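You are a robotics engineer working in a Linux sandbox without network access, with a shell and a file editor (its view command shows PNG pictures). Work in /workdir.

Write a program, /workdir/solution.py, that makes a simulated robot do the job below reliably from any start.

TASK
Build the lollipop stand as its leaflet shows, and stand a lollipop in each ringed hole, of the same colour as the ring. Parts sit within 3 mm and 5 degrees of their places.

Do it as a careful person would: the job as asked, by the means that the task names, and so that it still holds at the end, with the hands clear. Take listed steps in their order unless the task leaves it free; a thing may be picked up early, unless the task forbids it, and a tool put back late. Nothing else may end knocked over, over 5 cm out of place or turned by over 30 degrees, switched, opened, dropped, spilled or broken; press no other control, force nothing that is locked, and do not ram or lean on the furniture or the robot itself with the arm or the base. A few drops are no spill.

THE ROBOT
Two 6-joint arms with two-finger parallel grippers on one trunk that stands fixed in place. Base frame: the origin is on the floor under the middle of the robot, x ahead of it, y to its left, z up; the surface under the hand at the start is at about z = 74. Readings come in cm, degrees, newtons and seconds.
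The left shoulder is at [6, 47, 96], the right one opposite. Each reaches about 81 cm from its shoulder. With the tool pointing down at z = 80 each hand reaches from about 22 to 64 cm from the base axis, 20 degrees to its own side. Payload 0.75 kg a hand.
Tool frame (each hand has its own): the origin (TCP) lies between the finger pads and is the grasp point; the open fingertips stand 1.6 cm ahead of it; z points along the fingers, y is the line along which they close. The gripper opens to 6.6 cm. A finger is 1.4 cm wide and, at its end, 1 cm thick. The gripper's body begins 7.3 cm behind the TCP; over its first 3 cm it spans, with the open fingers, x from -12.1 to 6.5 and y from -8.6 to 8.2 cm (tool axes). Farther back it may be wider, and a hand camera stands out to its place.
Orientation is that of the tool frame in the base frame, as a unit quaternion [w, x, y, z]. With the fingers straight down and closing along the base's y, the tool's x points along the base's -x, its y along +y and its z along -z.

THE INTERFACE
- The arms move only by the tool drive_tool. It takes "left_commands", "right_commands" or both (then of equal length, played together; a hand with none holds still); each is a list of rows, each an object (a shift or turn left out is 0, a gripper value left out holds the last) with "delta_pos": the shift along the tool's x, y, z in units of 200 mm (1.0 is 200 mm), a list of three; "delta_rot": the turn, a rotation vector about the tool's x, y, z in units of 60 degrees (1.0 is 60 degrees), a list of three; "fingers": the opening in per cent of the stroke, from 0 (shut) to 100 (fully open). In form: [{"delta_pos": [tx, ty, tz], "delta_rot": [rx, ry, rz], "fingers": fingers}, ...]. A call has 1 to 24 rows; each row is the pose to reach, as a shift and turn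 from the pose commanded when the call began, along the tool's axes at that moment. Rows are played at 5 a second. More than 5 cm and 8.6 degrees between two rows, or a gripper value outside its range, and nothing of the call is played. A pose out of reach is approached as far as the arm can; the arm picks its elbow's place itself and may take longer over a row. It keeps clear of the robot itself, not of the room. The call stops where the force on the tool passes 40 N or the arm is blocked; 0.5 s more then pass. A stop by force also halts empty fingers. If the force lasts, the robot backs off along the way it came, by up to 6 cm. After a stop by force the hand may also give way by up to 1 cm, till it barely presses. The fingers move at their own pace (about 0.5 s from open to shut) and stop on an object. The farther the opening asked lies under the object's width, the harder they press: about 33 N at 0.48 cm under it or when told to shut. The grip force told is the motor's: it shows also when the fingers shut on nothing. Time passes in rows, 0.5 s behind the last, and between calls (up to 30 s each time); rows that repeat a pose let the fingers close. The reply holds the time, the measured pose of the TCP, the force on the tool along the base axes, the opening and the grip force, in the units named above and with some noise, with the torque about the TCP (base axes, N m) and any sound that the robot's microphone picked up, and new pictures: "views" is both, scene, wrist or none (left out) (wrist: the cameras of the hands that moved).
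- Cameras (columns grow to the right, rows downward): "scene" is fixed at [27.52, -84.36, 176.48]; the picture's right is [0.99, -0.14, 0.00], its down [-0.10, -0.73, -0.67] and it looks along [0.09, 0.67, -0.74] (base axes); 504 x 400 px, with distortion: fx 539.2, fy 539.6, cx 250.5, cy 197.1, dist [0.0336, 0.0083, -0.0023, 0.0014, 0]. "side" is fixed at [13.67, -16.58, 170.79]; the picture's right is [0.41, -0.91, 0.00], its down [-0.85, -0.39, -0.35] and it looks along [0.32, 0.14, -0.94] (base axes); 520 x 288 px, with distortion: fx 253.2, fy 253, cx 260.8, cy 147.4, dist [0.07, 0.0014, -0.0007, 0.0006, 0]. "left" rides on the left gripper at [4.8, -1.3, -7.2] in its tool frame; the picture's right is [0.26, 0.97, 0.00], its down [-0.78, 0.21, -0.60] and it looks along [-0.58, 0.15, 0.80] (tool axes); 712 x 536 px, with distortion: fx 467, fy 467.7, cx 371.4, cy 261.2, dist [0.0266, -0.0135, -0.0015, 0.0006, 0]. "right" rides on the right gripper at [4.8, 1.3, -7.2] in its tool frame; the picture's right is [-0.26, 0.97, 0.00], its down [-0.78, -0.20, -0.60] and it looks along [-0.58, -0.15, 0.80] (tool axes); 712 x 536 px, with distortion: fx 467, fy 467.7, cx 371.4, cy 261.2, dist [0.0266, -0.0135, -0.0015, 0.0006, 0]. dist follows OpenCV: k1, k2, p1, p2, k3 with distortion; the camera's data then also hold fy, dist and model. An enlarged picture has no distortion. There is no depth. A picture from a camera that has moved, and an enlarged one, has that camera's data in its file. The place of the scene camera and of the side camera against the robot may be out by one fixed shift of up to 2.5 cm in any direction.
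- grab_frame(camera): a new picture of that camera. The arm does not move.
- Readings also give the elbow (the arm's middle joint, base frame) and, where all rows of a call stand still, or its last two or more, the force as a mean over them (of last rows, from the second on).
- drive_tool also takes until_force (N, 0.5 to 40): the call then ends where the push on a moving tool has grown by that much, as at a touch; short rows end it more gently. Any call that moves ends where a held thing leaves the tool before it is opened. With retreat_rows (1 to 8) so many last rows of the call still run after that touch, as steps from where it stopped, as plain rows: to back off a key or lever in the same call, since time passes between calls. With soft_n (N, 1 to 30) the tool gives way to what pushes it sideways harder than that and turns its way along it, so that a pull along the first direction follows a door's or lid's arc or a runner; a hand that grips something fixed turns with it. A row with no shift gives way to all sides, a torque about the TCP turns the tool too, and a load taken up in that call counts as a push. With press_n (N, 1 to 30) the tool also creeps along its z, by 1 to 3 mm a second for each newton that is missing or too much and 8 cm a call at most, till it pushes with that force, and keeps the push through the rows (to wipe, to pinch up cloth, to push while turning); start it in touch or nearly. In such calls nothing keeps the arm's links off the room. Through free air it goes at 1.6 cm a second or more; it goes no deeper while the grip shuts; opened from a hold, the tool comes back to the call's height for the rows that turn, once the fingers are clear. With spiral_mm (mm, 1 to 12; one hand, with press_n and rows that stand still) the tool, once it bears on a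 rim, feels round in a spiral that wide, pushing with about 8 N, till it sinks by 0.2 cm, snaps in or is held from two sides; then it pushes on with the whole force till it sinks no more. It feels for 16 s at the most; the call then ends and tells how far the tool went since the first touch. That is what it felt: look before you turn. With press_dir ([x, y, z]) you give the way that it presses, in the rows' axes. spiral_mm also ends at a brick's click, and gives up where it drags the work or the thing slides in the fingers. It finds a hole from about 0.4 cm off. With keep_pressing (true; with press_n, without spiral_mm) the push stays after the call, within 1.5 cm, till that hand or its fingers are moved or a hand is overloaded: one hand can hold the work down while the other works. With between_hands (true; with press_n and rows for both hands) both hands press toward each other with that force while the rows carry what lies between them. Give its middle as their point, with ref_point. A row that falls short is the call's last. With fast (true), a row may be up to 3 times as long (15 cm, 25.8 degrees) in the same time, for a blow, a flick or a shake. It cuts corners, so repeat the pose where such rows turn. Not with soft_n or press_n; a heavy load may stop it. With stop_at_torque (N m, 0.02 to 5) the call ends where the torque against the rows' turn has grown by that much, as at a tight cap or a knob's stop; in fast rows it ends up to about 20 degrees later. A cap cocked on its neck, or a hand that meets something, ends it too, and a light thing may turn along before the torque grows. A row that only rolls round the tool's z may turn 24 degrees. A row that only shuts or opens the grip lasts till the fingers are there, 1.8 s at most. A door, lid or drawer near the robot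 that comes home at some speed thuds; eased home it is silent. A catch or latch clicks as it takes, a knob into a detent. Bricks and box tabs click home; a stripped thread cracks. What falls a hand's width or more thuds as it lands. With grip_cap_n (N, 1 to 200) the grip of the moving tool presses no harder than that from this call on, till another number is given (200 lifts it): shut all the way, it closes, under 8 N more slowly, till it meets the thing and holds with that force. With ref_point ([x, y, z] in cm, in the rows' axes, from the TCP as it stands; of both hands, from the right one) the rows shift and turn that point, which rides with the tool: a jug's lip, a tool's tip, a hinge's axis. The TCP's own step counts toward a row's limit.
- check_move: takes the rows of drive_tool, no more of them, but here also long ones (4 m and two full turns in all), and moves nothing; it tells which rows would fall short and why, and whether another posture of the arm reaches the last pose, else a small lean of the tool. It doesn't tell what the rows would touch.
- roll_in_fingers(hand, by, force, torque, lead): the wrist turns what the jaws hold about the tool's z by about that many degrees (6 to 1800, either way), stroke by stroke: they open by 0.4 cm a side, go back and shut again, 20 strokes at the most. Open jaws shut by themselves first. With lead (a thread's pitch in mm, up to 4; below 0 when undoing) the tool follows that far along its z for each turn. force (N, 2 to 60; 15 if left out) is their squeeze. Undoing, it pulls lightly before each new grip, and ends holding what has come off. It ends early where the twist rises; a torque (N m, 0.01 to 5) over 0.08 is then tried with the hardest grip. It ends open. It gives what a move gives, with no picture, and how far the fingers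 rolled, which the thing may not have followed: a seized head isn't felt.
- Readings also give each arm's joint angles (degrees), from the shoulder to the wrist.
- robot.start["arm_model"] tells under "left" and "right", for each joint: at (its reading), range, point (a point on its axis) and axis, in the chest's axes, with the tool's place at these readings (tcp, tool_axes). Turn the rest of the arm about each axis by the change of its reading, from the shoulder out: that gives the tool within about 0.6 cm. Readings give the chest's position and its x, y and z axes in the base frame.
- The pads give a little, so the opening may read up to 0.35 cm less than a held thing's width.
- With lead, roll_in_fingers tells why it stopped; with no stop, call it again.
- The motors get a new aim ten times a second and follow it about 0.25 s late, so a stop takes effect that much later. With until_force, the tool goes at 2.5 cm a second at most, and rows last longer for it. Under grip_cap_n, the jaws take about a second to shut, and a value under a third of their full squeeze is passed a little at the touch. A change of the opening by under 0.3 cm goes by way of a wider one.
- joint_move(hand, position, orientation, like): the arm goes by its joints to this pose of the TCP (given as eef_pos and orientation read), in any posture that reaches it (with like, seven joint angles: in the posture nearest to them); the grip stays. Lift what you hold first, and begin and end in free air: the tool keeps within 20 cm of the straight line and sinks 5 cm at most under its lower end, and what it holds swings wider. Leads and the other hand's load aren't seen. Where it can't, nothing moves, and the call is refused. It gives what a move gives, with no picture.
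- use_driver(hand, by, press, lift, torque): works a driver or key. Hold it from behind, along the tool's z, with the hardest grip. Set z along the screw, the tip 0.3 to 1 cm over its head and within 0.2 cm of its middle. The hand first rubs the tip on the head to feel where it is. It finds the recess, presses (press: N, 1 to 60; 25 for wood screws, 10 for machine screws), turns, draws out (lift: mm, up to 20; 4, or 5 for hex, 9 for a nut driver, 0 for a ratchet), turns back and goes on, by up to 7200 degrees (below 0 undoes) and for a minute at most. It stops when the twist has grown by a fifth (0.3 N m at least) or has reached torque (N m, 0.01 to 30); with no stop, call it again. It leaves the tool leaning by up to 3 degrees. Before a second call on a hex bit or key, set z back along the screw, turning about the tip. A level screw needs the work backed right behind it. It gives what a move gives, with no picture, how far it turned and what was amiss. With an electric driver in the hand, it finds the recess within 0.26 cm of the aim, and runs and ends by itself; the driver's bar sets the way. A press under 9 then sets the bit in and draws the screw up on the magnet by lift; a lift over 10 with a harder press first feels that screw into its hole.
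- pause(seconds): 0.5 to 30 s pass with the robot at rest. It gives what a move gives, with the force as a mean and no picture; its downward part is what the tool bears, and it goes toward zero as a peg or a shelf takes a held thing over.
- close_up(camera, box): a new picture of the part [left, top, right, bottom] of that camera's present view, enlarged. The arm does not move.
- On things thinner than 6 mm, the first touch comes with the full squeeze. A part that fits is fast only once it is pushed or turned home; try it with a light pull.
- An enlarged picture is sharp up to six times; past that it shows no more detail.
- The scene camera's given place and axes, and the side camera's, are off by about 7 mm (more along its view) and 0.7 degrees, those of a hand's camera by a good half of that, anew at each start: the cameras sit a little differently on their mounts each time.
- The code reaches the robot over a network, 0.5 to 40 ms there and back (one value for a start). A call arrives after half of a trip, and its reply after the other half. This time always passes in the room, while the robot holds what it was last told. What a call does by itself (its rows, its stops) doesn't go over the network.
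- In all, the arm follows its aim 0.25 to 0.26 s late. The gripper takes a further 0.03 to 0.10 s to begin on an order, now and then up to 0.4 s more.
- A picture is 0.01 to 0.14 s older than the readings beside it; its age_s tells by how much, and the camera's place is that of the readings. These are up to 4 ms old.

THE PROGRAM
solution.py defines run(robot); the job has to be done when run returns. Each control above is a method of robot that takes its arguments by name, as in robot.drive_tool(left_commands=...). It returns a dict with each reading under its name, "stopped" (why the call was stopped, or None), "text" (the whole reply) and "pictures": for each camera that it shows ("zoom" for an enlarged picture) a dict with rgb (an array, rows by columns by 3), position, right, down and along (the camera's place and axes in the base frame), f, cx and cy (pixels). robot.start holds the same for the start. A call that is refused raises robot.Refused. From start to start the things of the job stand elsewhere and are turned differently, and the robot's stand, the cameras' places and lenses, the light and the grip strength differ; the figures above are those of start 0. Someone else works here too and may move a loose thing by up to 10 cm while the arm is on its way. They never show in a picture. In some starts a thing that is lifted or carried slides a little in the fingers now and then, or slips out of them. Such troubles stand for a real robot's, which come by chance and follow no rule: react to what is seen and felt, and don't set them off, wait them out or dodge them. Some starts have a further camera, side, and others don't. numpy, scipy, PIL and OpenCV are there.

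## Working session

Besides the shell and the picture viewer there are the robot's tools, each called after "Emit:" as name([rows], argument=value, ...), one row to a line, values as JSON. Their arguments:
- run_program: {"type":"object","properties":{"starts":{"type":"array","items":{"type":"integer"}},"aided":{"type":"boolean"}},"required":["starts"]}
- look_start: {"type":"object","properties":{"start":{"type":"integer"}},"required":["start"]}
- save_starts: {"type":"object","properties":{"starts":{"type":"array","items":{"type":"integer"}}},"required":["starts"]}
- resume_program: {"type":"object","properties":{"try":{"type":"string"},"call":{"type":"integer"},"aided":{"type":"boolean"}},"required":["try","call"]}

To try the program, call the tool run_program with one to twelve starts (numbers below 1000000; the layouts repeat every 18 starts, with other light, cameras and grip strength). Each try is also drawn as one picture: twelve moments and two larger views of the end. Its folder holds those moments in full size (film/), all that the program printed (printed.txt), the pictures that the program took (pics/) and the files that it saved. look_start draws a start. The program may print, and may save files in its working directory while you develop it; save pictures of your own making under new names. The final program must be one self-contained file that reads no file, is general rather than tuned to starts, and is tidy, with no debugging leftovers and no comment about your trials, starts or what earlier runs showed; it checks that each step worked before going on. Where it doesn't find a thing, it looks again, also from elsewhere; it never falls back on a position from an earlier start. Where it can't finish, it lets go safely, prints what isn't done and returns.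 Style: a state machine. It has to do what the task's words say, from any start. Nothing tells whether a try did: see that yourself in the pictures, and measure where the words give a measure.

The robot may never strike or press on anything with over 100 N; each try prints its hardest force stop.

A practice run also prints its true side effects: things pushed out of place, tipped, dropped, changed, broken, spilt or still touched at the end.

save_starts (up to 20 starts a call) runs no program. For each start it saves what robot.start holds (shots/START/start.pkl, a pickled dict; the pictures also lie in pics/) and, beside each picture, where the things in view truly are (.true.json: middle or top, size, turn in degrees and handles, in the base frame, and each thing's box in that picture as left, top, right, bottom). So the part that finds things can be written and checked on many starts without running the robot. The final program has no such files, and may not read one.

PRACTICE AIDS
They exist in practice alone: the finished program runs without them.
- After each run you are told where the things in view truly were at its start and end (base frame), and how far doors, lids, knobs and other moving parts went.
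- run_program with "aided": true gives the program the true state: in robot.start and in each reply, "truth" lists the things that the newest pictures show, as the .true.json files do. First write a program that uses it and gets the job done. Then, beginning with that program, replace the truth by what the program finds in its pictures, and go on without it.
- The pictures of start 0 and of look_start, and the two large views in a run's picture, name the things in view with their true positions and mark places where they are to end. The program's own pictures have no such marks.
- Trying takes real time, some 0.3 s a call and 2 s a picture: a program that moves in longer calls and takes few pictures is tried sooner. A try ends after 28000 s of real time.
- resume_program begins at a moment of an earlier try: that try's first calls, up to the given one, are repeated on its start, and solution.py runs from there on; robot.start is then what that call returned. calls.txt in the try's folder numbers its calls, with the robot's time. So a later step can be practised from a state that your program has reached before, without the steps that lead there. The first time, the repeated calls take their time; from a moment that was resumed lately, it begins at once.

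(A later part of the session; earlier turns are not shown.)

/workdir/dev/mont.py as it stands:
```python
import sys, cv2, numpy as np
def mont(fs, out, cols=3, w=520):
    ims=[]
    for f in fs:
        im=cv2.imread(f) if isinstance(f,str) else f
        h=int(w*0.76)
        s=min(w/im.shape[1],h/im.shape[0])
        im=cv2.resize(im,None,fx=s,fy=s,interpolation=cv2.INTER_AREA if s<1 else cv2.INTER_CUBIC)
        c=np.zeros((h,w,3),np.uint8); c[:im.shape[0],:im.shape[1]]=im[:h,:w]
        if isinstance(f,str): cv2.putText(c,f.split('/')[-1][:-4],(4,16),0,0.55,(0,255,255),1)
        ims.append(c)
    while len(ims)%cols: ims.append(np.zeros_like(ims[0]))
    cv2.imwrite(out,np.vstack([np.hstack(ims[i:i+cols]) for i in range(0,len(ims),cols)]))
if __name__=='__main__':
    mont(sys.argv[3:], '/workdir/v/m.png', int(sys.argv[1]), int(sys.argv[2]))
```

```bash
cd /workdir; awk '/let the/ {on=1} on' runs/052_start2/log.txt | cut -c1-420 | head -70
```

```text
Setback: let the post fall in row 8 at [ 54. -11.  88.].
[73 195s] recover 
[75 198s] survey 
[91 237s] find_parts 
    shelf [ 34.8 -15.2  75.8]; sign [ 58.1 -33.3  76.5]; post [ 55.5 -15.1  75.2]; post [ 55.5 -15.1  75.2]; pink [35.2  0.  75.3]; blue [43.9 24.8 75.3]; purple [31.5 18.1 75.3]; orange [31.1  9.1 75.3]; green [55.4 25.5 75.4]; yellow [36.5 24.8 75.3]; red [66.3 21.3 75.3]; brown [43.5 10.1 81.7]
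[91 237s] choose 
[91 237s] approach ('post', 'right', 13.1, array([ 40.58, -34.77]), 'h3')
     fit9 post turn [ 0.9 -0.3  0. ] move [ 0.05  0.06 -0.05] body 40/46 pin 27/28 shoulder 20/20
     fit10 post turn [-0.6 -0.1 -0. ] move [ 0.04  0.06 -0.03] body 22/23 pin 14/14 shoulder 10/10
[95 261s] grasp 
     miss [-0.05  0.08  0.03] F [-3.9, -2.9, 1.6]
     gap 0.85
[99 268s] carry 
[100 271s] lay_down 
[101 273s] release 
[104 279s] choose 
[104 279s] approach ('post', 'right', 1.3, 'seat', 'h0')
     fit11 post turn [-2.1 -0.2  0. ] move [ 0.14 -0.84  0.05] body 28/30 pin 9/10 shoulder 20/20
     fit12 post turn [-0.1  0.1 -0. ] move [0.05 0.01 0.03] body 23/24 pin 8/8 shoulder 26/26
[107 290s] grasp 
     miss [0.04 0.35 0.24] F [0.0, 1.0, 0.7]
     gap 1.79
     fit13 post turn [-0.3 -0.3  0. ] move [-0.04  0.02  0.23] body 7/7 pin 4/4 shoulder 14/14
[112 298s] carry 
[114 308s] line_up 
     fit14 post turn [0.8 0.2 0. ] move [-0.03 -0.04  0.05] body 6/7 pin 4/4 shoulder 15/15
     fit15 base turn [ 0.1 -0.1  0.2] move [0.06 0.3  0.07] green 36/36 orange 36/36 red 36/36 rim 109/121 yellow 36/36
     fit16 base turn [ 0.1 -0.1  0.2] move [-0.02 -0.02 -0.01] green 36/36 orange 36/36 red 36/36 rim 99/116 yellow 36/36
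     fit17 post turn [-0.7 -0.   0. ] move [ 0.13 -0.19 -0.04] body 79/96 pin 66/76 shoulder 33/40
     hover off [ 0.   -0.08  1.84] turn [ 0.2  0.3 -0.3] F [-0.6, 0.5, 1.3] dq [-0.32  0.87  0.05 -0.07  0.23 -0.14] gap 1.79
[118 320s] insert 
     entry off [0.09 0.04 1.49] turn [ 0.2 -0.3  0.2] F [-2.0, -1.3, 5.7] dq [-0.3   1.33 -0.1   0.19  0.39 -0.02] gap 1.79
     half off [0.1  0.13 1.32] turn [ 0.2 -0.3  0.2] F [-5.2, -2.8, 8.8] dq [-0.34  1.64  0.23 -0.64 -0.05  0.91] gap 1.78
     push 1 off [0.03 0.07 0.12] turn [ 0.1 -0.2  0.1] F [-0.5, 1.6, 3.3] dq [-0.37  1.17  0.18  0.22  0.32 -0.17] gap 1.78
     push 2 off [0.03 0.05 0.13] turn [-0.1 -0.3 -0. ] F [-0.2, -0.4, 4.9] dq [-0.46  1.27  0.37  0.53  0.1  -0.33] gap 1.78
     push 5 off [0.03 0.05 0.11] turn [-0.2 -0.2 -0. ] F [-3.2, -0.8, 10.4] dq [-0.46  1.68  0.85  0.43  0.07 -0.01] gap 1.78
     fit18 base turn [ 0.1 -0.1  0.3] move [-0.   -0.01 -0.01] green 36/36 orange 36/36 red 36/36 rim 87/116 yellow 36/36
     fit19 post turn [-0.8  0.2 -0. ] move [-0.05 -0.02  0.01] body 38/48 pin 16/18 shoulder 11/18
     home? post [ 0.03 -0.01  0.13] 1.0445832971592006
[125 331s] release 
[128 337s] check 
     fit20 base turn [ 0.1 -0.1 -0.1] move [-0.1  -0.04  0.02] green 36/36 orange 36/36 red 36/36 rim 97/107 yellow 36/36
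     fit21 base turn [-0. -0. -0.] move [ 0.   -0.12 -0.02] red 36/36 rim 45/45 yellow 15/15
     fit22 post turn [-0.1 -0.7  0. ] move [0.01 0.   0.05] body 72/72 pin 25/26 shoulder 43/43
     home? post [0.06 0.02 0.05] 0.7309844922436769
[129 337s] choose 
[129 337s] approach ('post', 'right', 13.1, array([ 40.58, -34.77]), 'h3')
     fit23 post turn [-8.9 -0.  -0.2] move [ 0.04 -0.74 -0.02] body 3/48 pin 9/32 shoulder 8/20
     fit24 post turn [-2.2  0.1 -0.1] move [-0.05 -0.59 -0.05] body 1/46 pin 7/12 shoulder 4/15
     fit25 post turn [1.8 0.1 0. ] move [-0.25 -0.29 -0.02] body 4/45 pin 7/12 shoulder 3/10
Setback: the post is not where it was.
[133 350s] recover 
[135 353s] survey 
     home? post [ 0.05 -0.02  0.1 ] 1.0560842126300696
[153 392s] find_parts 
    shelf [ 34.8 -15.1  75.8]; sign [ 55.2 -16.5  75.9]; post [ 52.7 -17.7  77.8]; pink [35.2  0.1 75.3]; blue [43.9 24.8 75.4]; purple [31.5 18.2 75.2]; orange [31.1  9.1 75.3]; green [55.4 25.5 75.4]; yellow [36.5 24.7 75.3]; red [66.3 21.3 75.3]; brown [43.5 10.1 81.8]
[153 392s] choose 
[153 392s] approach ('post', 'right', 2.2, 'seat', 'h0')
     fit26 post turn [ 0.4 -0.3  0. ] move [0.07 0.06 0.04] body 26/26 pin 9/10 shoulder 20/24
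     fit27 post turn [-0.2 -0.1 -0. ] move [-0.02  0.01 -0.01] body 22/22 pin 8/8 shoulder 26/26
[156 430s] grasp 
     miss [-0.12  0.12  0.06] F [-4.1, -0.1, 1.7]
     gap 1.81
     fit28 post turn [-0.6  0.5 -0. ] move [ 0.12  0.01 -0.05] body 4/7 shoulder 15/15
[159 435s] carry 
[161 442s] line_up 
     fit29 post turn [0.1 0.1 0. ] move [ 0.02 -0.   -0.01] body 4/7 shoulder 14/14
     fit30 base turn [ 0.  -0.  -0.1] move [0.04 0.02 0.  ] green 36/36 orange 36/36 red 36/36 rim 113/117 yellow 36/36
     fit31 base turn [-0.1 -0.1  0.2] move [ 0.03 -0.04  0.01] green 36/36 orange 36/36 red 36/36 rim 112/116 yellow 36/36
     fit32 post turn [-0.3 -0.1 -0. ] move [ 0.01  0.02 -0.04] body 82/96 pin 64/64 shoulder 34/40
```

```bash
cd /workdir; cat src/f_arm.py
```

```text
# ---------------------------------------------------------------- an arm

APPROACH, LIFT = 5.0, 4.0
NO_LOAD = np.zeros((0, 4))
# joint travel that surely gets a joint through its friction, and how far a moving joint trails its command
JOINT_SLACK = np.array([0.8, 1.4, 1.2, 1.0, 0.9, 1.0])
JOINT_TRAIL = np.array([0.22, 0.5, 0.5, 0.25, 0.35, 0.45])
# how far each joint gives way, in degrees for a newton metre, and the weights it bears at elbow, wrist and tool
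JOINT_GIVE = np.array([1.0, 0.25, 0.25, 1.0, 1.2, 2.0])
WEIGHTS = np.array([6.6, 5.1, 1.7])
# how far the joints' zeros, the arm's mounting and the camera's mounting may be out
ERROR_SPREAD = np.r_[[3.0] * 6, 0.4, 0.4, 0.01, [0.4] * 3, [0.4] * 3, [0.4] * 3]


class Setback(Exception):
    """A step did not work."""


class Arm:
    """One arm with its gripper and camera. Joint angles are as read; poses are the calibrated, true ones."""

    def __init__(self, robot, name):
        start = robot.start
        self.robot, self.name, self.other = robot, name, None
        self.side = 1 if name == 'left' else -1
        self.geometry = start['arm_model'][name], np.array(start['chest position'])
        self.nominal = Chain(*self.geometry)
        self.take(start)
        self.command, self.in_step = self.read, False
        self.told_camera = inv(self.nominal.tool(self.read)) @ told_pose(self.picture)
        self.calibrate(np.zeros(len(ERROR_SPREAD)))
        self.gains = white_balance(self.picture['rgb'])
        self.lens = View(self.picture, np.eye(4), self.gains, self.camera, FULL_GAP)
        self.trail, self.lead, self.sense = np.zeros((2, 6)), np.zeros(6), np.ones(6)
        self.load = NO_LOAD

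    def calibrate(self, errors):
        self.errors = errors
        self.chain = Chain(*self.geometry, errors[:12])
        self.camera = from_twist(errors[12:]) @ self.told_camera

    def take(self, reply):
        w, x, y, z = reply[self.name + '_orientation']
        told = pose(Rotation.from_quat([x, y, z, w]).as_matrix(), reply[self.name + '_eef_pos'])
        self.read = self.nominal.joints(told)
        self.gap, self.posture = reply[self.name + '_finger_gap'], reply[self.name + '_joint angles']
        self.force = np.array(reply[self.name + '_wrist_force'])
        self.picture = reply['pictures'].get(self.name) if reply.get('pictures') else None

    @property
    def tool(self):
        return self.chain.tool(self.read)

    def view(self):
        if self.picture is None:
            self.picture = self.robot.grab_frame(camera=self.name)['pictures'][self.name]
        view = View(self.picture, self.tool @ self.camera, self.gains, self.camera, self.gap)
        view.arm, view.joints, self.picture = self.name, self.read, None
        return view

    # -- what it can reach

    def strain(self, q):
        """How awkward a posture is: 0 at ease, infinite beyond what the arm does well."""
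        room = np.minimum(q - self.chain.low, self.chain.high - q).min(-1)
        elbow, wrist = q[..., 2] - self.chain.bend, q[..., 4]
        margins = np.stack([(room - 2) / 18, (elbow - 20) / 35, (wrist - 12) / 20, (108 - wrist) / 15], -1)
        strain = np.sum(np.maximum(1 - margins, 0) ** 2, -1)
        return np.where(np.all(margins > 0, -1), strain, np.inf)

    def spheres(self, q, gap=None, load=None):
        """Centres and radii of spheres that fill the arm and what it holds."""
        elbow, wrist, T = self.chain.links(q)
        hand = np.vstack([hand_spheres(self.gap if gap is None else gap), self.load if load is None else load])
        links = [wrist + t * (elbow - wrist) for t in (0.15, 0.3, 0.45, 0.6, 0.8, 1.0)]
        links += [elbow + t * (self.chain.shoulder - elbow) for t in (0.2, 0.4, 0.6)]
        centres = np.concatenate([apply(T, hand[:, :3]), np.stack(links, -2)], -2)
        return centres, np.r_[hand[:, 3], [4.5] * len(links)]

    def solid(self, q=None):
        """The arm as an obstacle to the other one."""
        return Cloud(*self.spheres(self.read if q is None else q))

    def rate(self, poses, solids, gap=None, load=None):
        """Joint angles, strain and clearance for tool poses."""
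        q = self.chain.joints(poses)
        strain = self.strain(q)
        room = np.full(strain.shape, -np.inf)
        within = np.isfinite(strain)
        if within.any():
            room[within] = clearance(*self.spheres(q[within], gap, load), solids)
        return q, strain, room

    def access(self, poses, solids, gap, least=0.1):
        """The cost of using tool poses, coming along the fingers and going straight up; infinite where it can't."""
        costs = np.zeros(poses.shape[:-2])
        for weight, back, up in ((1, 0, 0), (0.3, APPROACH, 0), (0.3, 0, LIFT), (0.1, APPROACH / 2, 0)):
            left = np.isfinite(costs)
            _, strain, room = self.rate(shift(z=up) @ poses[left] @ shift(z=-back), solids, gap, NO_LOAD)
            costs[left] += weight * np.where(room > least, strain + 2 * np.clip(1 - room, 0, 1) ** 2, np.inf)
        return costs

    def cheapest(self, poses, costs, solids, gap):
        """The least sum of the given cost and that of access, and the index of the pose that has it."""
        bounds = (costs + self.strain(self.chain.joints(poses))).ravel()
        order, best = np.argsort(bounds), (np.inf, 0)
        for first in range(0, min(len(order), 6000), 150):
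            batch = order[first:first + 150]
            if not bounds[batch[0]] < best[0]:
                break
            sums = costs.ravel()[batch] + self.access(poses.reshape(-1, 4, 4)[batch], solids, gap)
            best = min(best, (sums.min(), batch[np.argmin(sums)]))
        return best[0], np.unravel_index(best[1], costs.shape)

    # -- moving

    def order_for(self, q):
        """The tool pose to command so that the joints, sagging under the arm's weight, come to rest at q."""
        elbow, wrist, T = self.nominal.links(q[..., None, :] + 0.01 * np.eye(7, 6))
        energy = np.stack([elbow[..., 2], wrist[..., 2], T[..., 2, 3]], -1) @ WEIGHTS / 100
        return self.nominal.tool(q + JOINT_GIVE * (energy[..., :6] - energy[..., 6:]) / math.radians(0.01))

    def divide(self, path, step=4.2, turn=7.5):
        """The joint path after its first point, cut into pieces short enough for a row."""
        pieces = []
        for a, b in zip(path, path[1:]):
            count = 1
            while True:
                T = self.nominal.tool(np.linspace(a, b, count + 1))
                twists = to_twist(inv(T[:-1]) @ T[1:])
                excess = max(norm(twists[:, :3]).max() / turn, norm(twists[:, 3:]).max() / step,
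                             np.abs(b - a).max() / count / 12)
                if excess <= 1:
                    break
                count = math.ceil(count * excess)
            pieces.extend(np.linspace(a, b, count + 1)[1:])
        return np.array(pieces)

    def play(self, path, gap=None, look=False):
        """Commands the joints along a path; a stop on the way is a setback."""
        steps = self.divide([self.command, *path])
        for first in range(0, len(steps), 24):
            part = steps[first:first + 24]
            twists = to_twist(inv(self.order_for(self.command)) @ self.order_for(part))
            rows = [{'delta_pos': (x[3:] / 20).tolist(), 'delta_rot': (x[:3] / 60).tolist()} for x in twists]
            if gap is not None:
                rows[0]['fingers'] = float(np.clip(100 * gap / FULL_GAP, 0, 100))
            views = 'wrist' if look and first + 24 >= len(steps) else 'none'
            reply = self.call(self.robot.drive_tool, **{self.name + '_commands': rows}, views=views)
            stopped = reply['stopped'] or (np.abs(part[-1] - self.read).max() > 12 and 'it fell short')
            self.command = part[-1]
            if stopped or 'out of reach' in reply['text']:
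                self.command, self.in_step = self.read, False
            if stopped:
                raise Setback(f'the {self.name} arm stopped ({stopped})')

    def call(self, control, **arguments):
        try:
            reply = control(**arguments)
        except self.robot.Refused as refusal:
            raise Setback(f'a move of the {self.name} arm was refused ({refusal})') from None
        self.take(reply)
        self.other.take(reply)
        return reply

    def set_gap(self, gap):
        self.play([self.command] * 2, gap)

    def get_in_step(self):
        """At first and after a stop the commanded pose is uncertain; a joint move sets it anew."""
        T = self.order_for(self.read)
        x, y, z, w = Rotation.from_matrix(T[:3, :3]).as_quat()
        self.command = self.read
        self.call(self.robot.joint_move, hand=self.name, position=T[:3, 3].tolist(), orientation=[w, x, y, z],
                  like=list(self.posture))
        self.in_step = True

    def route(self, goal, solids, gap):
        """A joint path to the goal that keeps clear of the solids, lifting the hand on the way where needed."""
        def tightness(path):
            """By how much a path lacks the room that is wished for; infinite if it would touch something."""
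            q = np.vstack([path[0], self.divide(path, 2.0, 6.0)])
            centres, radii = self.spheres(q, gap)
            room = clearance(centres, radii, solids)
            way = np.r_[0, np.cumsum(norm(np.diff(centres[:, 0], axis=0)))]
            wished = np.minimum(np.minimum(room[0] + 0.15 * way, room[-1] + 0.15 * (way[-1] - way)) - 0.4, 2.5)
            within = np.all((q[1:] > self.chain.low + 1) & (q[1:] < self.chain.high - 1)) and q[1:, 4].min() > 8
            return np.max(wished - room) if within and np.all(room > np.minimum(wished, 0.3)) else np.inf

        def lifted(q, height):
            raised = self.chain.joints(shift(z=height) @ self.chain.tool(q))
            near = np.isfinite(self.strain(raised)) and np.abs(raised - q).max() < 60
            return raised if near else q + height * np.array([0, -1.3, 0.4, 0, 0, 0])

        def paths():
            yield [goal]
            for a, b in sorted(itertools.product((0, 4, 9, 16, 25), repeat=2), key=sum)[1:]:
                yield [lifted(self.command, a), lifted(goal, b), goal]
            for _ in range(150):
                a, b = lifted(self.command, chance.uniform(0, 20)), lifted(goal, chance.uniform(0, 20))
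                yield [a, (a + b) / 2 + chance.normal([0, -20, 10, 0, 0, 0], [15, 12, 15, 20, 10, 30]), b, goal]

        chance, tried = np.random.default_rng(0), []
        for path in paths():
            tried.append((tightness([self.command, *path]), path))
            if tried[-1][0] <= 0:
                break
        lack, path = min(tried, key=lambda entry: entry[0])
        if not np.isfinite(lack):
            raise Setback(f'the {self.name} arm has no clear way')
        return path

    def travel(self, goal, solids, gap=None, look=False):
        """Goes to a posture through free air, easing off at the end."""
        steps = self.divide([self.command, *self.route(goal, solids, max(self.gap, gap or 0))])
        last = steps[-1] - (steps[-2] if len(steps) > 1 else self.command)
        self.play([*steps[:-1], *(steps[-1] - last * share for share in (0.35, 0.1, 0))], gap, look)
        if not self.in_step:
            self.get_in_step()
            self.play([goal] * 2, look=look)

    def joints(self, T):
        q = self.chain.joints(T)
        if not np.all((q > self.chain.low + 1) & (q < self.chain.high - 1)) or q[..., 4].min() < 6:
            raise Setback(f'a pose is out of the reach of the {self.name} arm')
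        return q

    def slide(self, T, look=False):
        """Moves the tool along a straight line; the joints' friction is allowed for, but nothing is corrected."""
        count = max(2, math.ceil(norm(T[:3, 3] - self.tool[:3, 3])))
        q = self.joints(np.array([blend(self.tool, T, t) for t in np.linspace(0, 1, count + 1)]))
        if np.abs(np.diff(q, axis=0)).max() > 40:
            raise Setback(f'the wrist of the {self.name} arm would flip')
        lead = JOINT_TRAIL * np.clip((q[-1] - q[0]) / 0.5, -1, 1)
        self.play([*(q[1:] + lead), q[-1] + lead], look=look)

    def arrive(self, T, back, learn=0.7, look=False):
        """Comes onto a pose from a little way back with every joint in motion, and learns how they trail.

        Returns whether it is in free air there; if not, it stops pressing on what it touches.
        """
        goal = self.joints(T)
        way = self.joints(pose(p=back) @ T) - goal
        self.sense = np.where(np.abs(way) > 0.2, np.sign(way), self.sense)
        side = (self.sense > 0).astype(int), np.arange(6)
        self.lead = self.trail[side] - self.sense * JOINT_TRAIL
        shares = np.array([(1, 1), (1, 1), (1, 1), (0.9, 0.5), (0.6, 0.2), (0.3, 0.07), (0.1, 0.02), (0, 0)])
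        self.play(goal + self.lead + shares @ [way, self.sense * JOINT_SLACK], look=look)
        is_free, miss = norm(self.force) < 12, norm(self.tool[:3, 3] - T[:3, 3])
        if not is_free:
            self.play([self.read] * 2, look=look)
        if miss > 1.2:
            raise Setback(f'something holds up the {self.name} hand')
        step = learn * is_free * np.clip(goal - self.read, -0.7, 0.7)
        self.trail[side] = np.clip(self.trail[side] + step, -1.5, 1.5)
        return is_free

    def glide(self, T):
        """Goes on slowly from an arrival to a pose nearby."""
        way = self.joints(T) - self.read
        trail = np.where(way > 0, self.trail[0], self.trail[1]) + JOINT_TRAIL * np.sign(way)
        lead = self.lead + np.minimum(np.abs(way) / 0.3, 1) * (trail - self.lead)
        self.play(self.read + lead + way * np.linspace(0, 1, 10)[:, None])

    def bear(self, T, forces, point):
        """Goes on from an arrival to a pose, and there bears on a point with one force after another."""
        goal = self.joints(T)
        moved = apply(self.chain.tool(goal + 0.01 * np.eye(6)) @ inv(T), [point])[:, 0] - point
        torques = np.asarray(forces, float) @ moved.T / math.radians(0.01) / 100
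        self.play(goal + self.lead + JOINT_GIVE * torques)

    def pictures(self, poses, points):
        """For each tool pose and point, whether it is in the picture beside the open fingers."""
        return self.lens.sample(self.lens.pixels(apply(inv(poses @ self.camera), points)))[1]

    def share_shown(self, poses, points, solids):
        """For each tool pose, the share of the points that its picture would show past the solids."""
        return np.mean(is_in_sight((poses @ self.camera)[:, :3, 3], points, solids) & self.pictures(poses, points), 1)

    def viewpoints(self, target, distance, leans, rolls=(0, 180)):
        """Tool poses from which the camera looks at the target."""
        ahead = heading(target - self.chain.shoulder)
        R = tool_axes(*grid(ahead + np.arange(-75, 76, 15), leans, rolls))
        sight = self.camera[:3, :3] @ unit([0, -0.12, 1])
        return pose(R, target - R @ (self.camera[:3, 3] + distance * sight))
```

```bash
cd /workdir; cat src/g_finding.py
```

```text
# ---------------------------------------------------------------- finding things

LEAFLET_WIDTH, LEAFLET_LEAN = 42.0, 25.0
HOLDERS, SLOT_IN_HOLDER = ((24.0, 11.2, 2.0), (15.0, 14.0, 2.0)), 4.5


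def patches(view, colour):
    """The convex outline, in pixels, of each patch of a colour."""
    contours = cv2.findContours(view.mask(colour), cv2.RETR_EXTERNAL, cv2.CHAIN_APPROX_SIMPLE)[0]
    return [2.0 * cv2.convexHull(c)[:, 0] for c in contours if cv2.contourArea(c) >= 12]


def find_board(board, view, level):
    """Finds a board by its rings, given the rough height of its top. The camera's pose may be well out."""
    spots = {}
    for colour in board.rings:
        circles = [cv2.minEnclosingCircle(view.on_level(outline, level)[:, :2].astype(np.float32))
                   for outline in patches(view, colour)]
        spots[colour] = [complex(*centre) for centre, radius in circles if 0.7 < radius / RING_RADIUS < 1.4]
    rings = {colour: complex(*xy) for colour, xy in board.rings.items()}
    guesses = {}
    for a, b in itertools.combinations(rings, 2):
        for p, q in itertools.product(spots[a], spots[b]):
            turn = (q - p) / (rings[b] - rings[a])
            if 0.8 < abs(turn) < 1.25:
                origin = p - turn * rings[a]
                hits = tuple((c, s) for c in rings for s in spots[c] if abs(origin + turn * rings[c] - s) < 1)
                guesses[hits] = pose(rz(np.angle(turn, deg=True)), (origin.real, origin.imag, level))
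    for hits in sorted(guesses, key=len, reverse=True)[:3]:
        points = [(*board.rings[colour], 0) for colour, _ in hits]
        pixels = view.project([(spot.real, spot.imag, level) for _, spot in hits])

        def misses(x):
            return np.r_[(view.project(apply(guesses[hits] @ from_twist(x), points)) - pixels).ravel(), x / 2]
        guess = guesses[hits] @ from_twist(least_squares(misses, np.zeros(6)).x)
        fit = fit_outline(board.outline, [view], guess, doubt(5, 2), (20, 12, 6, 3, 2), 1.2)
        if board.is_seen(fit):
            return fit
    return None


def showing(views, point, most=8):
    """The nearest views that have a point in plain view."""
    return sorted((view for view in views if view.shows(point[None])[0]),
                  key=lambda view: norm(view.at[:3, 3] - point))[:most]


class TableMap:
    """Views laid over a grid of half-centimetre cells that covers the table around the base."""

    def __init__(self, base, views, xs=(-20, 28), ys=(-52, 56)):
        self.views, self.tints = views, {}
        self.frame = base @ shift(xs[0], ys[0], TABLE - base[2, 3])
        x, y = np.meshgrid(np.arange(0, xs[1] - xs[0], 0.5), np.arange(0, ys[1] - ys[0], 0.5))
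        self.points = apply(self.frame, np.stack([x, y, 0 * x], -1))
        picture, self.unseen = self.picture(1.5)
        self.level, self.coloured = picture.mean(-1) / np.median(picture.mean(-1)), hue_saturation(picture)[1] > 0.28
        self.holders, self.leaflet = self.find_holders(), self.find_leaflet()

    def place(self, cell, angle, height=0.0):
        return self.frame @ pose(rz(angle), (cell[0] / 2, cell[1] / 2, height))

    def covers(self, points, margin=0.0):
        xy = apply(inv(self.frame), points)[..., :2]
        return np.all((xy > margin) & (xy < np.array(self.points.shape[1::-1]) / 2 - margin), -1)

    def share_of(self, colour, heights):
        """For each cell, how far the views agree that the colour fills these heights above it."""
        total, count = 0, 0
        for height in heights:
            if height not in self.tints:
                colours, seen = map(np.array, zip(*(view.colours_at(self.points + height * UP) for view in self.views)))
                self.tints[height] = hue_saturation(colours[seen]), seen
            tints, seen = self.tints[height]
            alike = np.zeros(seen.shape, np.float32)
            alike[seen] = likeness(*tints, colour)
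            total, count = total + alike.sum(0), count + seen.sum(0)
        return np.float32(total / (count + 0.5 * len(heights)))

    def picture(self, height):
        """The median colour of each cell, and the cells that no view shows."""
        layers = []
        for view in self.views:
            colours, seen = view.colours_at(self.points + height * UP)
            seen &= angle_between(view.at[:3, 3] - self.points, UP) < 52
            layers.append(np.where(seen[..., None], colours, np.nan))
        layers = np.sort(layers, 0)
        picture = np.take_along_axis(layers, np.sum(np.isfinite(layers), 0)[None] // 2, 0)[0]
        return np.where(np.isnan(picture), np.nanmedian(picture, (0, 1)), picture), np.isnan(picture[..., 0])

    def matches(self, shares, length, width, rounding, count):
        """The best places (cell, angle) of an oblong with rounded corners whose shares exceed those around it."""
        half = math.ceil(math.hypot(length, width)) + 6
        offsets = np.stack(np.meshgrid(*[np.arange(-half, half + 1) / 2] * 2), -1)
        angles = np.arange(0, 180, min(40 / length, 5) if length > 2 * rounding else 180)
        responses = []
        for angle in angles:
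            beyond = np.abs(offsets @ rz(angle)[:2, :2]) - np.array([length, width]) / 2 + rounding
            outside = norm(np.maximum(beyond, 0)) - rounding
            inner, outer = outside <= 0, (outside > 0.7 * rounding) & (outside < 0.7 * rounding + 1.5)
            responses.append(cv2.filter2D(shares, -1, inner / inner.sum() - outer / outer.sum(),
                                          borderType=cv2.BORDER_CONSTANT))
        best, turns, found = np.max(responses, 0), np.argmax(responses, 0), []
        for _ in range(count):
            _, value, _, cell = cv2.minMaxLoc(best)
            if value > 0.15:
                found.append((cell, angles[turns[cell[::-1]]]))
            cv2.circle(best, cell, 6, 0, -1)
        return found

    def strokes(self, colour, heights, length, width, count):
        return self.matches(self.share_of(colour, heights), length, width, width / 2, count)

    def find_holders(self):
        darkness, holders = np.clip((0.8 - self.level) / 0.25, 0, 1 - 0.7 * self.coloured), []
        for size in HOLDERS:
            for cell, angle in self.matches(darkness, *size[:2], 0, 1):
                holders.append(Solid(self.place(cell, angle, size[2] / 2), np.array(size) / 2 + [0.1, 0.1, 0]))
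                darkness[holders[-1].distance(self.points) < 1] = 0
        return holders

    def align_holder(self, sign):
        """The standing sign hides the back of its holder, but tells where that is all the better."""
        frame = self.holders[1].frame
        x, y, _ = apply(inv(sign), frame[:3, 3])
        if math.hypot(abs(x) - SLOT_IN_HOLDER, y) < 3.5:
            x, y, _ = apply(sign, (math.copysign(SLOT_IN_HOLDER, x), 0, 0))
            self.holders[1].frame = pose(rz(heading(sign[:3, 1])), (x, y, frame[2, 3]))

    def is_over_holder(self, point):
        return any(holder.distance(np.r_[point[:2], TABLE + 1][None])[0] <= 0 for holder in self.holders)

    def clutter(self, known):
        """Solids for what else is on the table, and a flat one for all that is not bare table."""
        apart, off_holders = (clearance(self.points[..., None, :], 0, solids) > 3 for solids in (known, self.holders))
        bulky = Relief(self.frame, smoothed(smoothed((self.unseen | self.coloured) & apart, 1, 4), 9, 6), 4.5)
        sweets = smoothed((self.level < 0.4) & apart & off_holders, 6, 6)
        trays = [block(self.place((x, y), 0), (-2.5, depth / 2 + 2.5), (-1.5, width / 2 + 1.5), (0, 6))
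                 for x, y, depth, width, _ in cv2.connectedComponentsWithStats(np.uint8(sweets))[2][1:] if x > 0]
        marked = Relief(self.frame, (self.unseen | smoothed((self.level < 0.7) | self.coloured, 5, 1)) & apart, 0)
        return [*self.holders, *trays, bulky, self.leaflet], marked

    def find_leaflet(self):
        """The leaning leaflet, found by the foot and sides of its creamy paper; else a wall across the back."""
        picture, _ = self.picture(0.2)
        warmth = np.float32((picture[..., 0] - picture[..., 2]) / picture.mean(-1))
        sideways, backward = (np.clip((np.roll(warmth, -2, k) - np.roll(warmth, 2, k)) / 0.04, -1, 1) for k in (0, 1))
        cells, first = round(LEAFLET_WIDTH), round(0.6 * warmth.shape[1])
        side = np.roll(cv2.blur(sideways, (12, 3)), -8, 1)
        scores = cv2.blur(backward, (3, 2 * cells)) + 0.15 * (np.roll(side, cells, 0) - np.roll(side, -cells, 0))
        _, best, _, (column, row) = cv2.minMaxLoc(scores[:, first:-14])
        if best < 0.5:
            return block(self.place((first + 8, 0), 0), (0, 60), (-50, 150), (0, 27))
        foot, half = self.place((first + column - 1, row), 0), LEAFLET_WIDTH / 2 + 0.5
        return block(foot @ pose(ry(LEAFLET_LEAN)), (0, 30), (-half, half), (0, 31))


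def disc(diameter):
    return cv2.getStructuringElement(cv2.MORPH_ELLIPSE, (round(2 * diameter) | 1,) * 2)


def smoothed(mask, hole, speck):
    """A table mask without the holes and the specks of up to these widths."""
    closed = cv2.morphologyEx(np.uint8(mask), cv2.MORPH_CLOSE, disc(hole))
    return cv2.morphologyEx(closed, cv2.MORPH_OPEN, disc(speck)) > 0


def has_holder_risen(before, after, centre):
    """Whether a holder covers more of the table around a point in the later view."""
    x, y = np.meshgrid(*[np.arange(-15, 15, 0.5)] * 2)
    points = np.stack([centre[0] + x, centre[1] + y, np.full(x.shape, TABLE + HOLDERS[0][2])], -1)
    (old, was_seen), (new, is_seen) = before.colours_at(points), after.colours_at(points)
    return smoothed(was_seen & is_seen & (new.max(-1) < 0.7 * old.min(-1)), 0, 1).sum() > 60


def find_fallen(part, table, middles, centre):
    """Fits to a flat part that may lie aslant, with its centre near each of some level poses."""
    tilts = pose(rx([0, 15, -15, 0, 0]) @ ry([0, 0, 0, 15, -15]))
    for middle in middles:
        views, guess = showing(table.views, middle[:3, 3], 5), middle @ inv(centre)
        for start in middle @ tilts @ inv(centre) if views else ():
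            yield fit_outline(part.outline, views, guess, doubt(15, 2, centre), (30, 24, 16, 12, 8, 5, 3), start=start)


def find_shelf(shelf, table):
    """Finds the shelf by its rings or, if it lies face down, as a light oblong with two holes."""
    depth, length, height = shelf.size
    fits = list(filter(None, (find_board(shelf, view, TABLE + height) for view in table.views)))
    if not fits:
        lightness = np.clip((table.level - 0.9) / 0.4, 0, 1) * ~table.coloured
        middles = [table.place(cell, angle - 90, height) for cell, angle in table.matches(lightness, length, depth, 0, 5)]
        fits = filter(shelf.is_seen, find_fallen(shelf, table, middles, pose(ry(180), -height * UP)))
    return max(fits, key=Fit.matched, default=NOT_FOUND)


def find_sign(sign, table):
    """Finds the sign standing in its holder or, failing that, lying down."""
    def standing():
        for cell, angle in table.strokes('print', (3.5, 5, 6.5, 11.8), 2 * sign.half_width, 1.2, 14):
            guess = table.place(cell, angle - 90, 2.3)
            views = showing(table.views, apply(guess, (0, 0, 7)), 8)
            if views:
                yield fit_outline(sign.outline, views, guess, doubt((0.5, 2, 5), (0.7, 1, 0.3)), (20, 12, 8, 5, 3))

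    def lying():
        for height in (0.3, 2.5):
            shares = np.float32(smoothed(table.share_of('print', (height,)) > 0.25, 6, 4))
            middles = [table.place(cell, angle + turn, height) for turn in (0, 90, 180, 270)
                       for cell, angle in table.matches(shares, 2 * sign.half_width, sign.height + 1, 0, 2)]
            yield from find_fallen(sign, table, middles, pose(ry(-90), sign.height / 2 * UP))

    def sure(fits, least_share):
        return [fit for fit in fits if sign.is_seen(fit) and fit.share('top', 'side', 'foot') > least_share]

    upright = sure(standing(), 0.6)
    in_holder = [fit for fit in upright if table.is_over_holder(fit.pose[:3, 3])]
    return max(in_holder or sure(lying(), 0.7) or sure(upright, 0.8), key=Fit.matched, default=NOT_FOUND)


def find_post(post, table, is_free):
    """Finds a post that stands in a hole or lies on the table."""
    guesses = [table.place(cell, 0, 2.2 + post.half) for cell, _ in table.strokes('wood', (4, 6, 8), 2, 2, 6)]
    guesses += [table.place(cell, angle, height) @ pose(ry(90))
                for height in (1, 3.3) for cell, angle in table.strokes('wood', (height,), 8, 2, 3)]
    fits = []
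    for guess in guesses:
        views = showing(table.views, guess[:3, 3], 6)
        if views and is_free(guess[:3, 3]):
            turn = (1, 1, 0.01) if guess[2, 2] > 0.9 else (8, 3, 0.01)
            fits.append(fit_outline(post.outline, views, guess, doubt(turn, 0.7), (16, 10, 6, 4, 3)))
    return max(filter(post.is_seen, fits), key=Fit.share, default=NOT_FOUND)


def resting_stick(lollipop, views, head):
    """The likeliest direction of the stick of a lollipop at rest, and the evidence for it."""
    lowest = math.degrees(math.asin(min((head[2] - TABLE - lollipop.stick_radius) / lollipop.length, 1)))
    azimuth, dip = grid(np.arange(0, 360, 2.5), np.arange(lowest, -7, -3))
    directions = (rz(azimuth) @ ry(dip))[..., 0]
    neck, stick = lollipop.stick_evidence(views, head, directions, 0.42)
    evidence = stick * (0.3 + neck) + 0.2 * (dip == lowest) + 0.3 * (dip == 90)
    return directions[np.argmax(evidence)], evidence.max()


def find_lollipop(lollipop, table, is_free):
    """Finds a lollipop at rest by its round head, at any height where one may lie or stand, and by its stick."""
    tried, best = [], (0, NOT_FOUND)
    for height in (1.35, 3.6, 8.1, 12.7, 17.4):
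        for cell, _ in table.strokes(lollipop.colour, (height,), 2.4, 2.4, 8 if height < 10 else 3):
            guess = table.place(cell, 0, height)
            views = showing(table.views, guess[:3, 3], 6)
            if not views or not is_free(guess[:3, 3]):
                continue
            fit = fit_outline(lollipop.head_outline, views, guess, doubt(0.01, (0.7, 0.7, 1)), (16, 10, 6, 4, 3))
            head = fit.pose[:3, 3].copy()
            rise = head[2] - TABLE - lollipop.resting[2, 3]
            is_seen = lollipop.is_seen(fit, 0.3 if rise > 5 and table.is_over_holder(head) else 0.45)
            if not is_seen or not is_free(head) or rise < -1 or any(norm(head - p) < 0.7 for p in tried):
                continue
            tried.append(fit.pose[:3, 3])
            head[2] -= rise * (rise < 0.6)
            direction, evidence = resting_stick(lollipop, views, head)
            score = fit.share() * evidence * min(len(views), 3) ** 0.5 * (0.6 if height > 10 else 1)
            dev_print('      ?', lollipop.colour, head, direction, '%.2f %.2f' % (fit.share(), evidence), len(views))
            if evidence > 0.4 and score > best[0]:
                guess = pose(rz(heading(direction)) @ ry(-angle_between(direction, -UP)), head)
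                spreads = ((3, 0.5, 0.01), (0.05, 0.3, 0.3)) if rise < 0.6 else ((2, 2, 0.01), 0.3)
                best = score, fit_outline(lollipop.outline, views, guess, doubt(*spreads), (4, 3, 2))
    return best[1]


def calibrate(arms, sightings, base):
    """Fits the arms' errors and the base's pose to its poses in the cameras; returns it and each view's misfit."""
    count = len(ERROR_SPREAD)
    groups = []
    for arm in arms:
        own = [(view, fit) for view, fit in sightings if view.arm == arm.name]
        spreads = [np.linalg.inv(fit.information) + np.diag([0.15] * 3 + [0.03] * 3) ** 2 for _, fit in own]
        groups.append((np.array([view.joints for view, _ in own]).reshape(-1, 6),
                       np.array([fit.pose for _, fit in own]).reshape(-1, 4, 4),
                       np.array([np.linalg.inv(np.linalg.cholesky(s)) for s in spreads]).reshape(-1, 6, 6)))

    def placed(x):
        return base @ pose(rz(x[-1]), x[-4:-1])

    def misfits(x):
        rows = []
        for i, (arm, (q, seen, weights)) in enumerate(zip(arms, groups)):
            arm.calibrate(x[i * count:(i + 1) * count] * ERROR_SPREAD)
            if len(q):
                twists = to_twist(inv(arm.chain.tool(q) @ arm.camera @ seen) @ placed(x))
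                rows.append((weights @ twists[..., None])[..., 0])
        return np.vstack(rows)

    def residuals(x):
        misses = misfits(x).ravel()
        return np.r_[misses / (1 + (misses / 3) ** 2) ** 0.25, x[:-4], (placed(x)[2, 3] - TABLE - Base.size[2]) / 0.3]

    x = least_squares(residuals, np.r_[np.concatenate([arm.errors / ERROR_SPREAD for arm in arms]), [0] * 4]).x
    return placed(x), np.sqrt(np.mean(misfits(x) ** 2, 1))
```

```bash
cd /workdir; cat dev/t72.py; cat dev/t75.py; cat dev/devlib.py | head -60; grep -n "truly\|truth\|post" runs/052_start2/log.txt | head; ls runs/052_start2 | head -20
```

```text
from t60 import *
ims=[]
for a in sys.argv[1:]:
    run,c0,c1,name=a.split(':'); c0,c1=int(c0),int(c1)
    j=state(run,c1,'find_parts'); b=j.bench; V=[open_view(d) for d in run_views(run) if c0<d['call']<=c1]
    t=TableMap(b.base.pose,V); p=getattr(b,name); t0=time.time()
    f=(find_shelf if name=='shelf' else find_sign)(p,t); print(a,len(V),'%.1fs'%(time.time()-t0),None if f.pose is None else (f.pose[:3,3],f.pose[:3,0],f.pose[:3,2]),{str(k):v[1:] for k,v in f.counts.items()})
    ims.append(show(t,[]))
    if f.pose is not None:
        v=showing(V,apply(f.pose,(0,0,3*(name=='sign'))),1)[0]; ims.append(draw(v,p.outline,f.pose))
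mont(ims,'/workdir/v/m.png',2,600)
from t60 import *
def fresh(b):
    return b
def tell(m):
    if not m<NO_MOVE: return 'none'
    t=m.part.pose@inv(m.held); g=m.goal@inv(m.held)
    s='%s %s %s %.1f h%s sweep %.1f tool %s %s goal %s z%s'%(m.part.name,m.arm.name,m.action,m.cost,m.part.holds.index(m.hold) if m.hold in m.part.holds else '-',m.sweep,t[:3,3],t[:3,2],m.goal[:3,3],g[:3,2])
    if m.onward: o=m.onward; s+='\n    onward %s %.1f held %s tool at meeting %s q %s / %s'%(o.arm.name,o.cost,inv(o.held)[:3,3],(m.goal@inv(o.held))[:3,2],m.arm.chain.joints(g).round(),o.arm.chain.joints(m.goal@inv(o.held)).round())
    return s
if __name__=='__main__':
  for a in sys.argv[1:]:
    a=a.split(':'); run=a[0]
    if len(a)==2: j=state(run,int(a[1]),'choose'); b=j.bench
    else:
        c0,c1=int(a[1]),int(a[2]); j=state(run,c1,'find_parts'); b=j.bench; V=[open_view(d) for d in run_views(run) if c0<d['call']<=c1]
        b.find_parts(V); print('missing',[p.name for p in b.missing()])
    t0=time.time(); m=b.next_move(); print(run,'%.0fs'%(time.time()-t0),tell(m))
import json, pickle, glob, os, sys, time
for _f in sorted(glob.glob('/workdir/src/*.py')):
    exec(compile(open(_f).read(), _f, 'exec'))
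from mont import mont
np.set_printoptions(precision=2,suppress=True,linewidth=200)
def load(f):
    d=json.load(open(f[:-4]+'.json')); d['rgb']=cv2.imread(f)[:,:,::-1].copy(); return d
def rpose(r,h):
    w,x,y,z=r[h+'_orientation']
    return pose(Rotation.from_quat([x,y,z,w]).as_matrix(),r[h+'_eef_pos'])
def bgr(v): return np.clip(v.rgb,0,255).astype(np.uint8)[:,:,::-1].copy()
def ortho(v,T,x0,x1,y0,y1,s,z=0):
    xs=np.arange(x1,x0,-1/s); ys=np.arange(y1,y0,-1/s)
    Y,X=np.meshgrid(ys,xs)
    uv=v.project(apply(T,np.stack([X,Y,np.full_like(X,z)],-1))).astype(np.float32)
    return cv2.remap(bgr(v),uv[...,0],uv[...,1],cv2.INTER_CUBIC)
def draw(v,outline,T,im=None,reach=2,scale=1):
    im=cv2.resize(bgr(v),None,fx=scale,fy=scale,interpolation=cv2.INTER_CUBIC) if im is None else im
    L=inv(v.at)@T
    for e in [e for e in outline(inv(L)[:3,3]) if len(e.points)]:
        px,n,seen,found=seek_edge(v,L,e,reach); uv=v.pixels(apply(L,e.points))
        for p,o,s,f in zip(uv,px,seen,found):
            c=(0,255,0) if f and np.linalg.norm(p-o)<1.2 else (0,0,255) if s else (255,0,0)
            if np.abs(p).max()<3000: cv2.circle(im,tuple(np.round(((p+.5)*scale-.5)*8).astype(int)),8,c,-1,cv2.LINE_AA,3)
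    return im
def last_run(): return sorted(glob.glob('/workdir/runs/*'))[-1]
def shot(s): return pickle.load(open(f'/workdir/shots/{s}/start.pkl','rb'))
def truth(s):
    T={}
    for f in glob.glob(f'/workdir/shots/{s}/pics/*.true.json'):
        for t in json.load(open(f))['things']: T[(t['name'],tuple(t['centre']))]=t
    return list(T.values())
def run_views(run):
    run=f'/workdir/runs/{run}'; out=[]
    files={c:sorted(glob.glob(f'{run}/pics/*_{c}.png'),key=lambda f:int(os.path.basename(f).split('_')[0])) for c in ('left','right','scene','side')}
    for d in pickle.load(open(run+'/views.pkl','rb')):
        d['file']=files[d['id'][0]][d['id'][1]]; out.append(d)
    return out
def open_view(d):
    v=View(load(d['file']),d['at'],d['gains'],d['mount'],d['gap']); v.arm,v.joints,v.file,v.call=d['arm'],d['joints'],d['file'],d['call']; return v
dev_print = lambda *a: None if a[0].strip()=="?" else print(*a)
6:    shelf [ 34.8 -15.1  75.9]; sign [ 58.2 -33.3  76.4]; post [ 48.9 -36.2  79.7]; post [ 49.4 -29.2  79.7]; pink [61.2 17.  75.4]; blue [44.  24.8 75.3]; purple [31.5 18.1 75.3]; orange [31.1  9.1 75.4]; green [58.4  0.2 75.4]; yellow [36.5 24.7 75.3]; red [66.3 21.3 75.4]; brown [43.5 10.1 81.9]
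35:[65 175s] approach ('post', 'right', 0.6, 'seat', 'h0')
36:     fit6 post turn [0.3 0.2 0.3] move [ 0.01 -0.01 -0.03] body 32/32 pin 12/12 shoulder 17/20
37:     fit7 post turn [-0.2 -0.2  0. ] move [-0.   -0.01 -0.01] body 16/16 pin 2/2 shoulder 25/26
41:     fit8 post turn [ 0.1  0.  -0. ] move [ 0.04 -0.02  0.07] body 2/2 shoulder 10/10
43:Setback: let the post fall in row 8 at [ 54. -11.  88.].
47:    shelf [ 34.8 -15.2  75.8]; sign [ 58.1 -33.3  76.5]; post [ 55.5 -15.1  75.2]; post [ 55.5 -15.1  75.2]; pink [35.2  0.  75.3]; blue [43.9 24.8 75.3]; purple [31.5 18.1 75.3]; orange [31.1  9.1 75.3]; green [55.4 25.5 75.4]; yellow [36.5 24.8 75.3]; red [66.3 21.3 75.3]; brown [43.5 10.1 81.7]
49:[91 237s] approach ('post', 'right', 13.1, array([ 40.58, -34.77]), 'h3')
50:     fit9 post turn [ 0.9 -0.3  0. ] move [ 0.05  0.06 -0.05] body 40/46 pin 27/28 shoulder 20/20
51:     fit10 post turn [-0.6 -0.1 -0. ] move [ 0.04  0.06 -0.03] body 22/23 pin 14/14 shoulder 10/10
calls.txt
film
film.png
fits.pkl
log.pkl
log.txt
pics
printed.txt
solution.py
states.pkl
views.pkl
```

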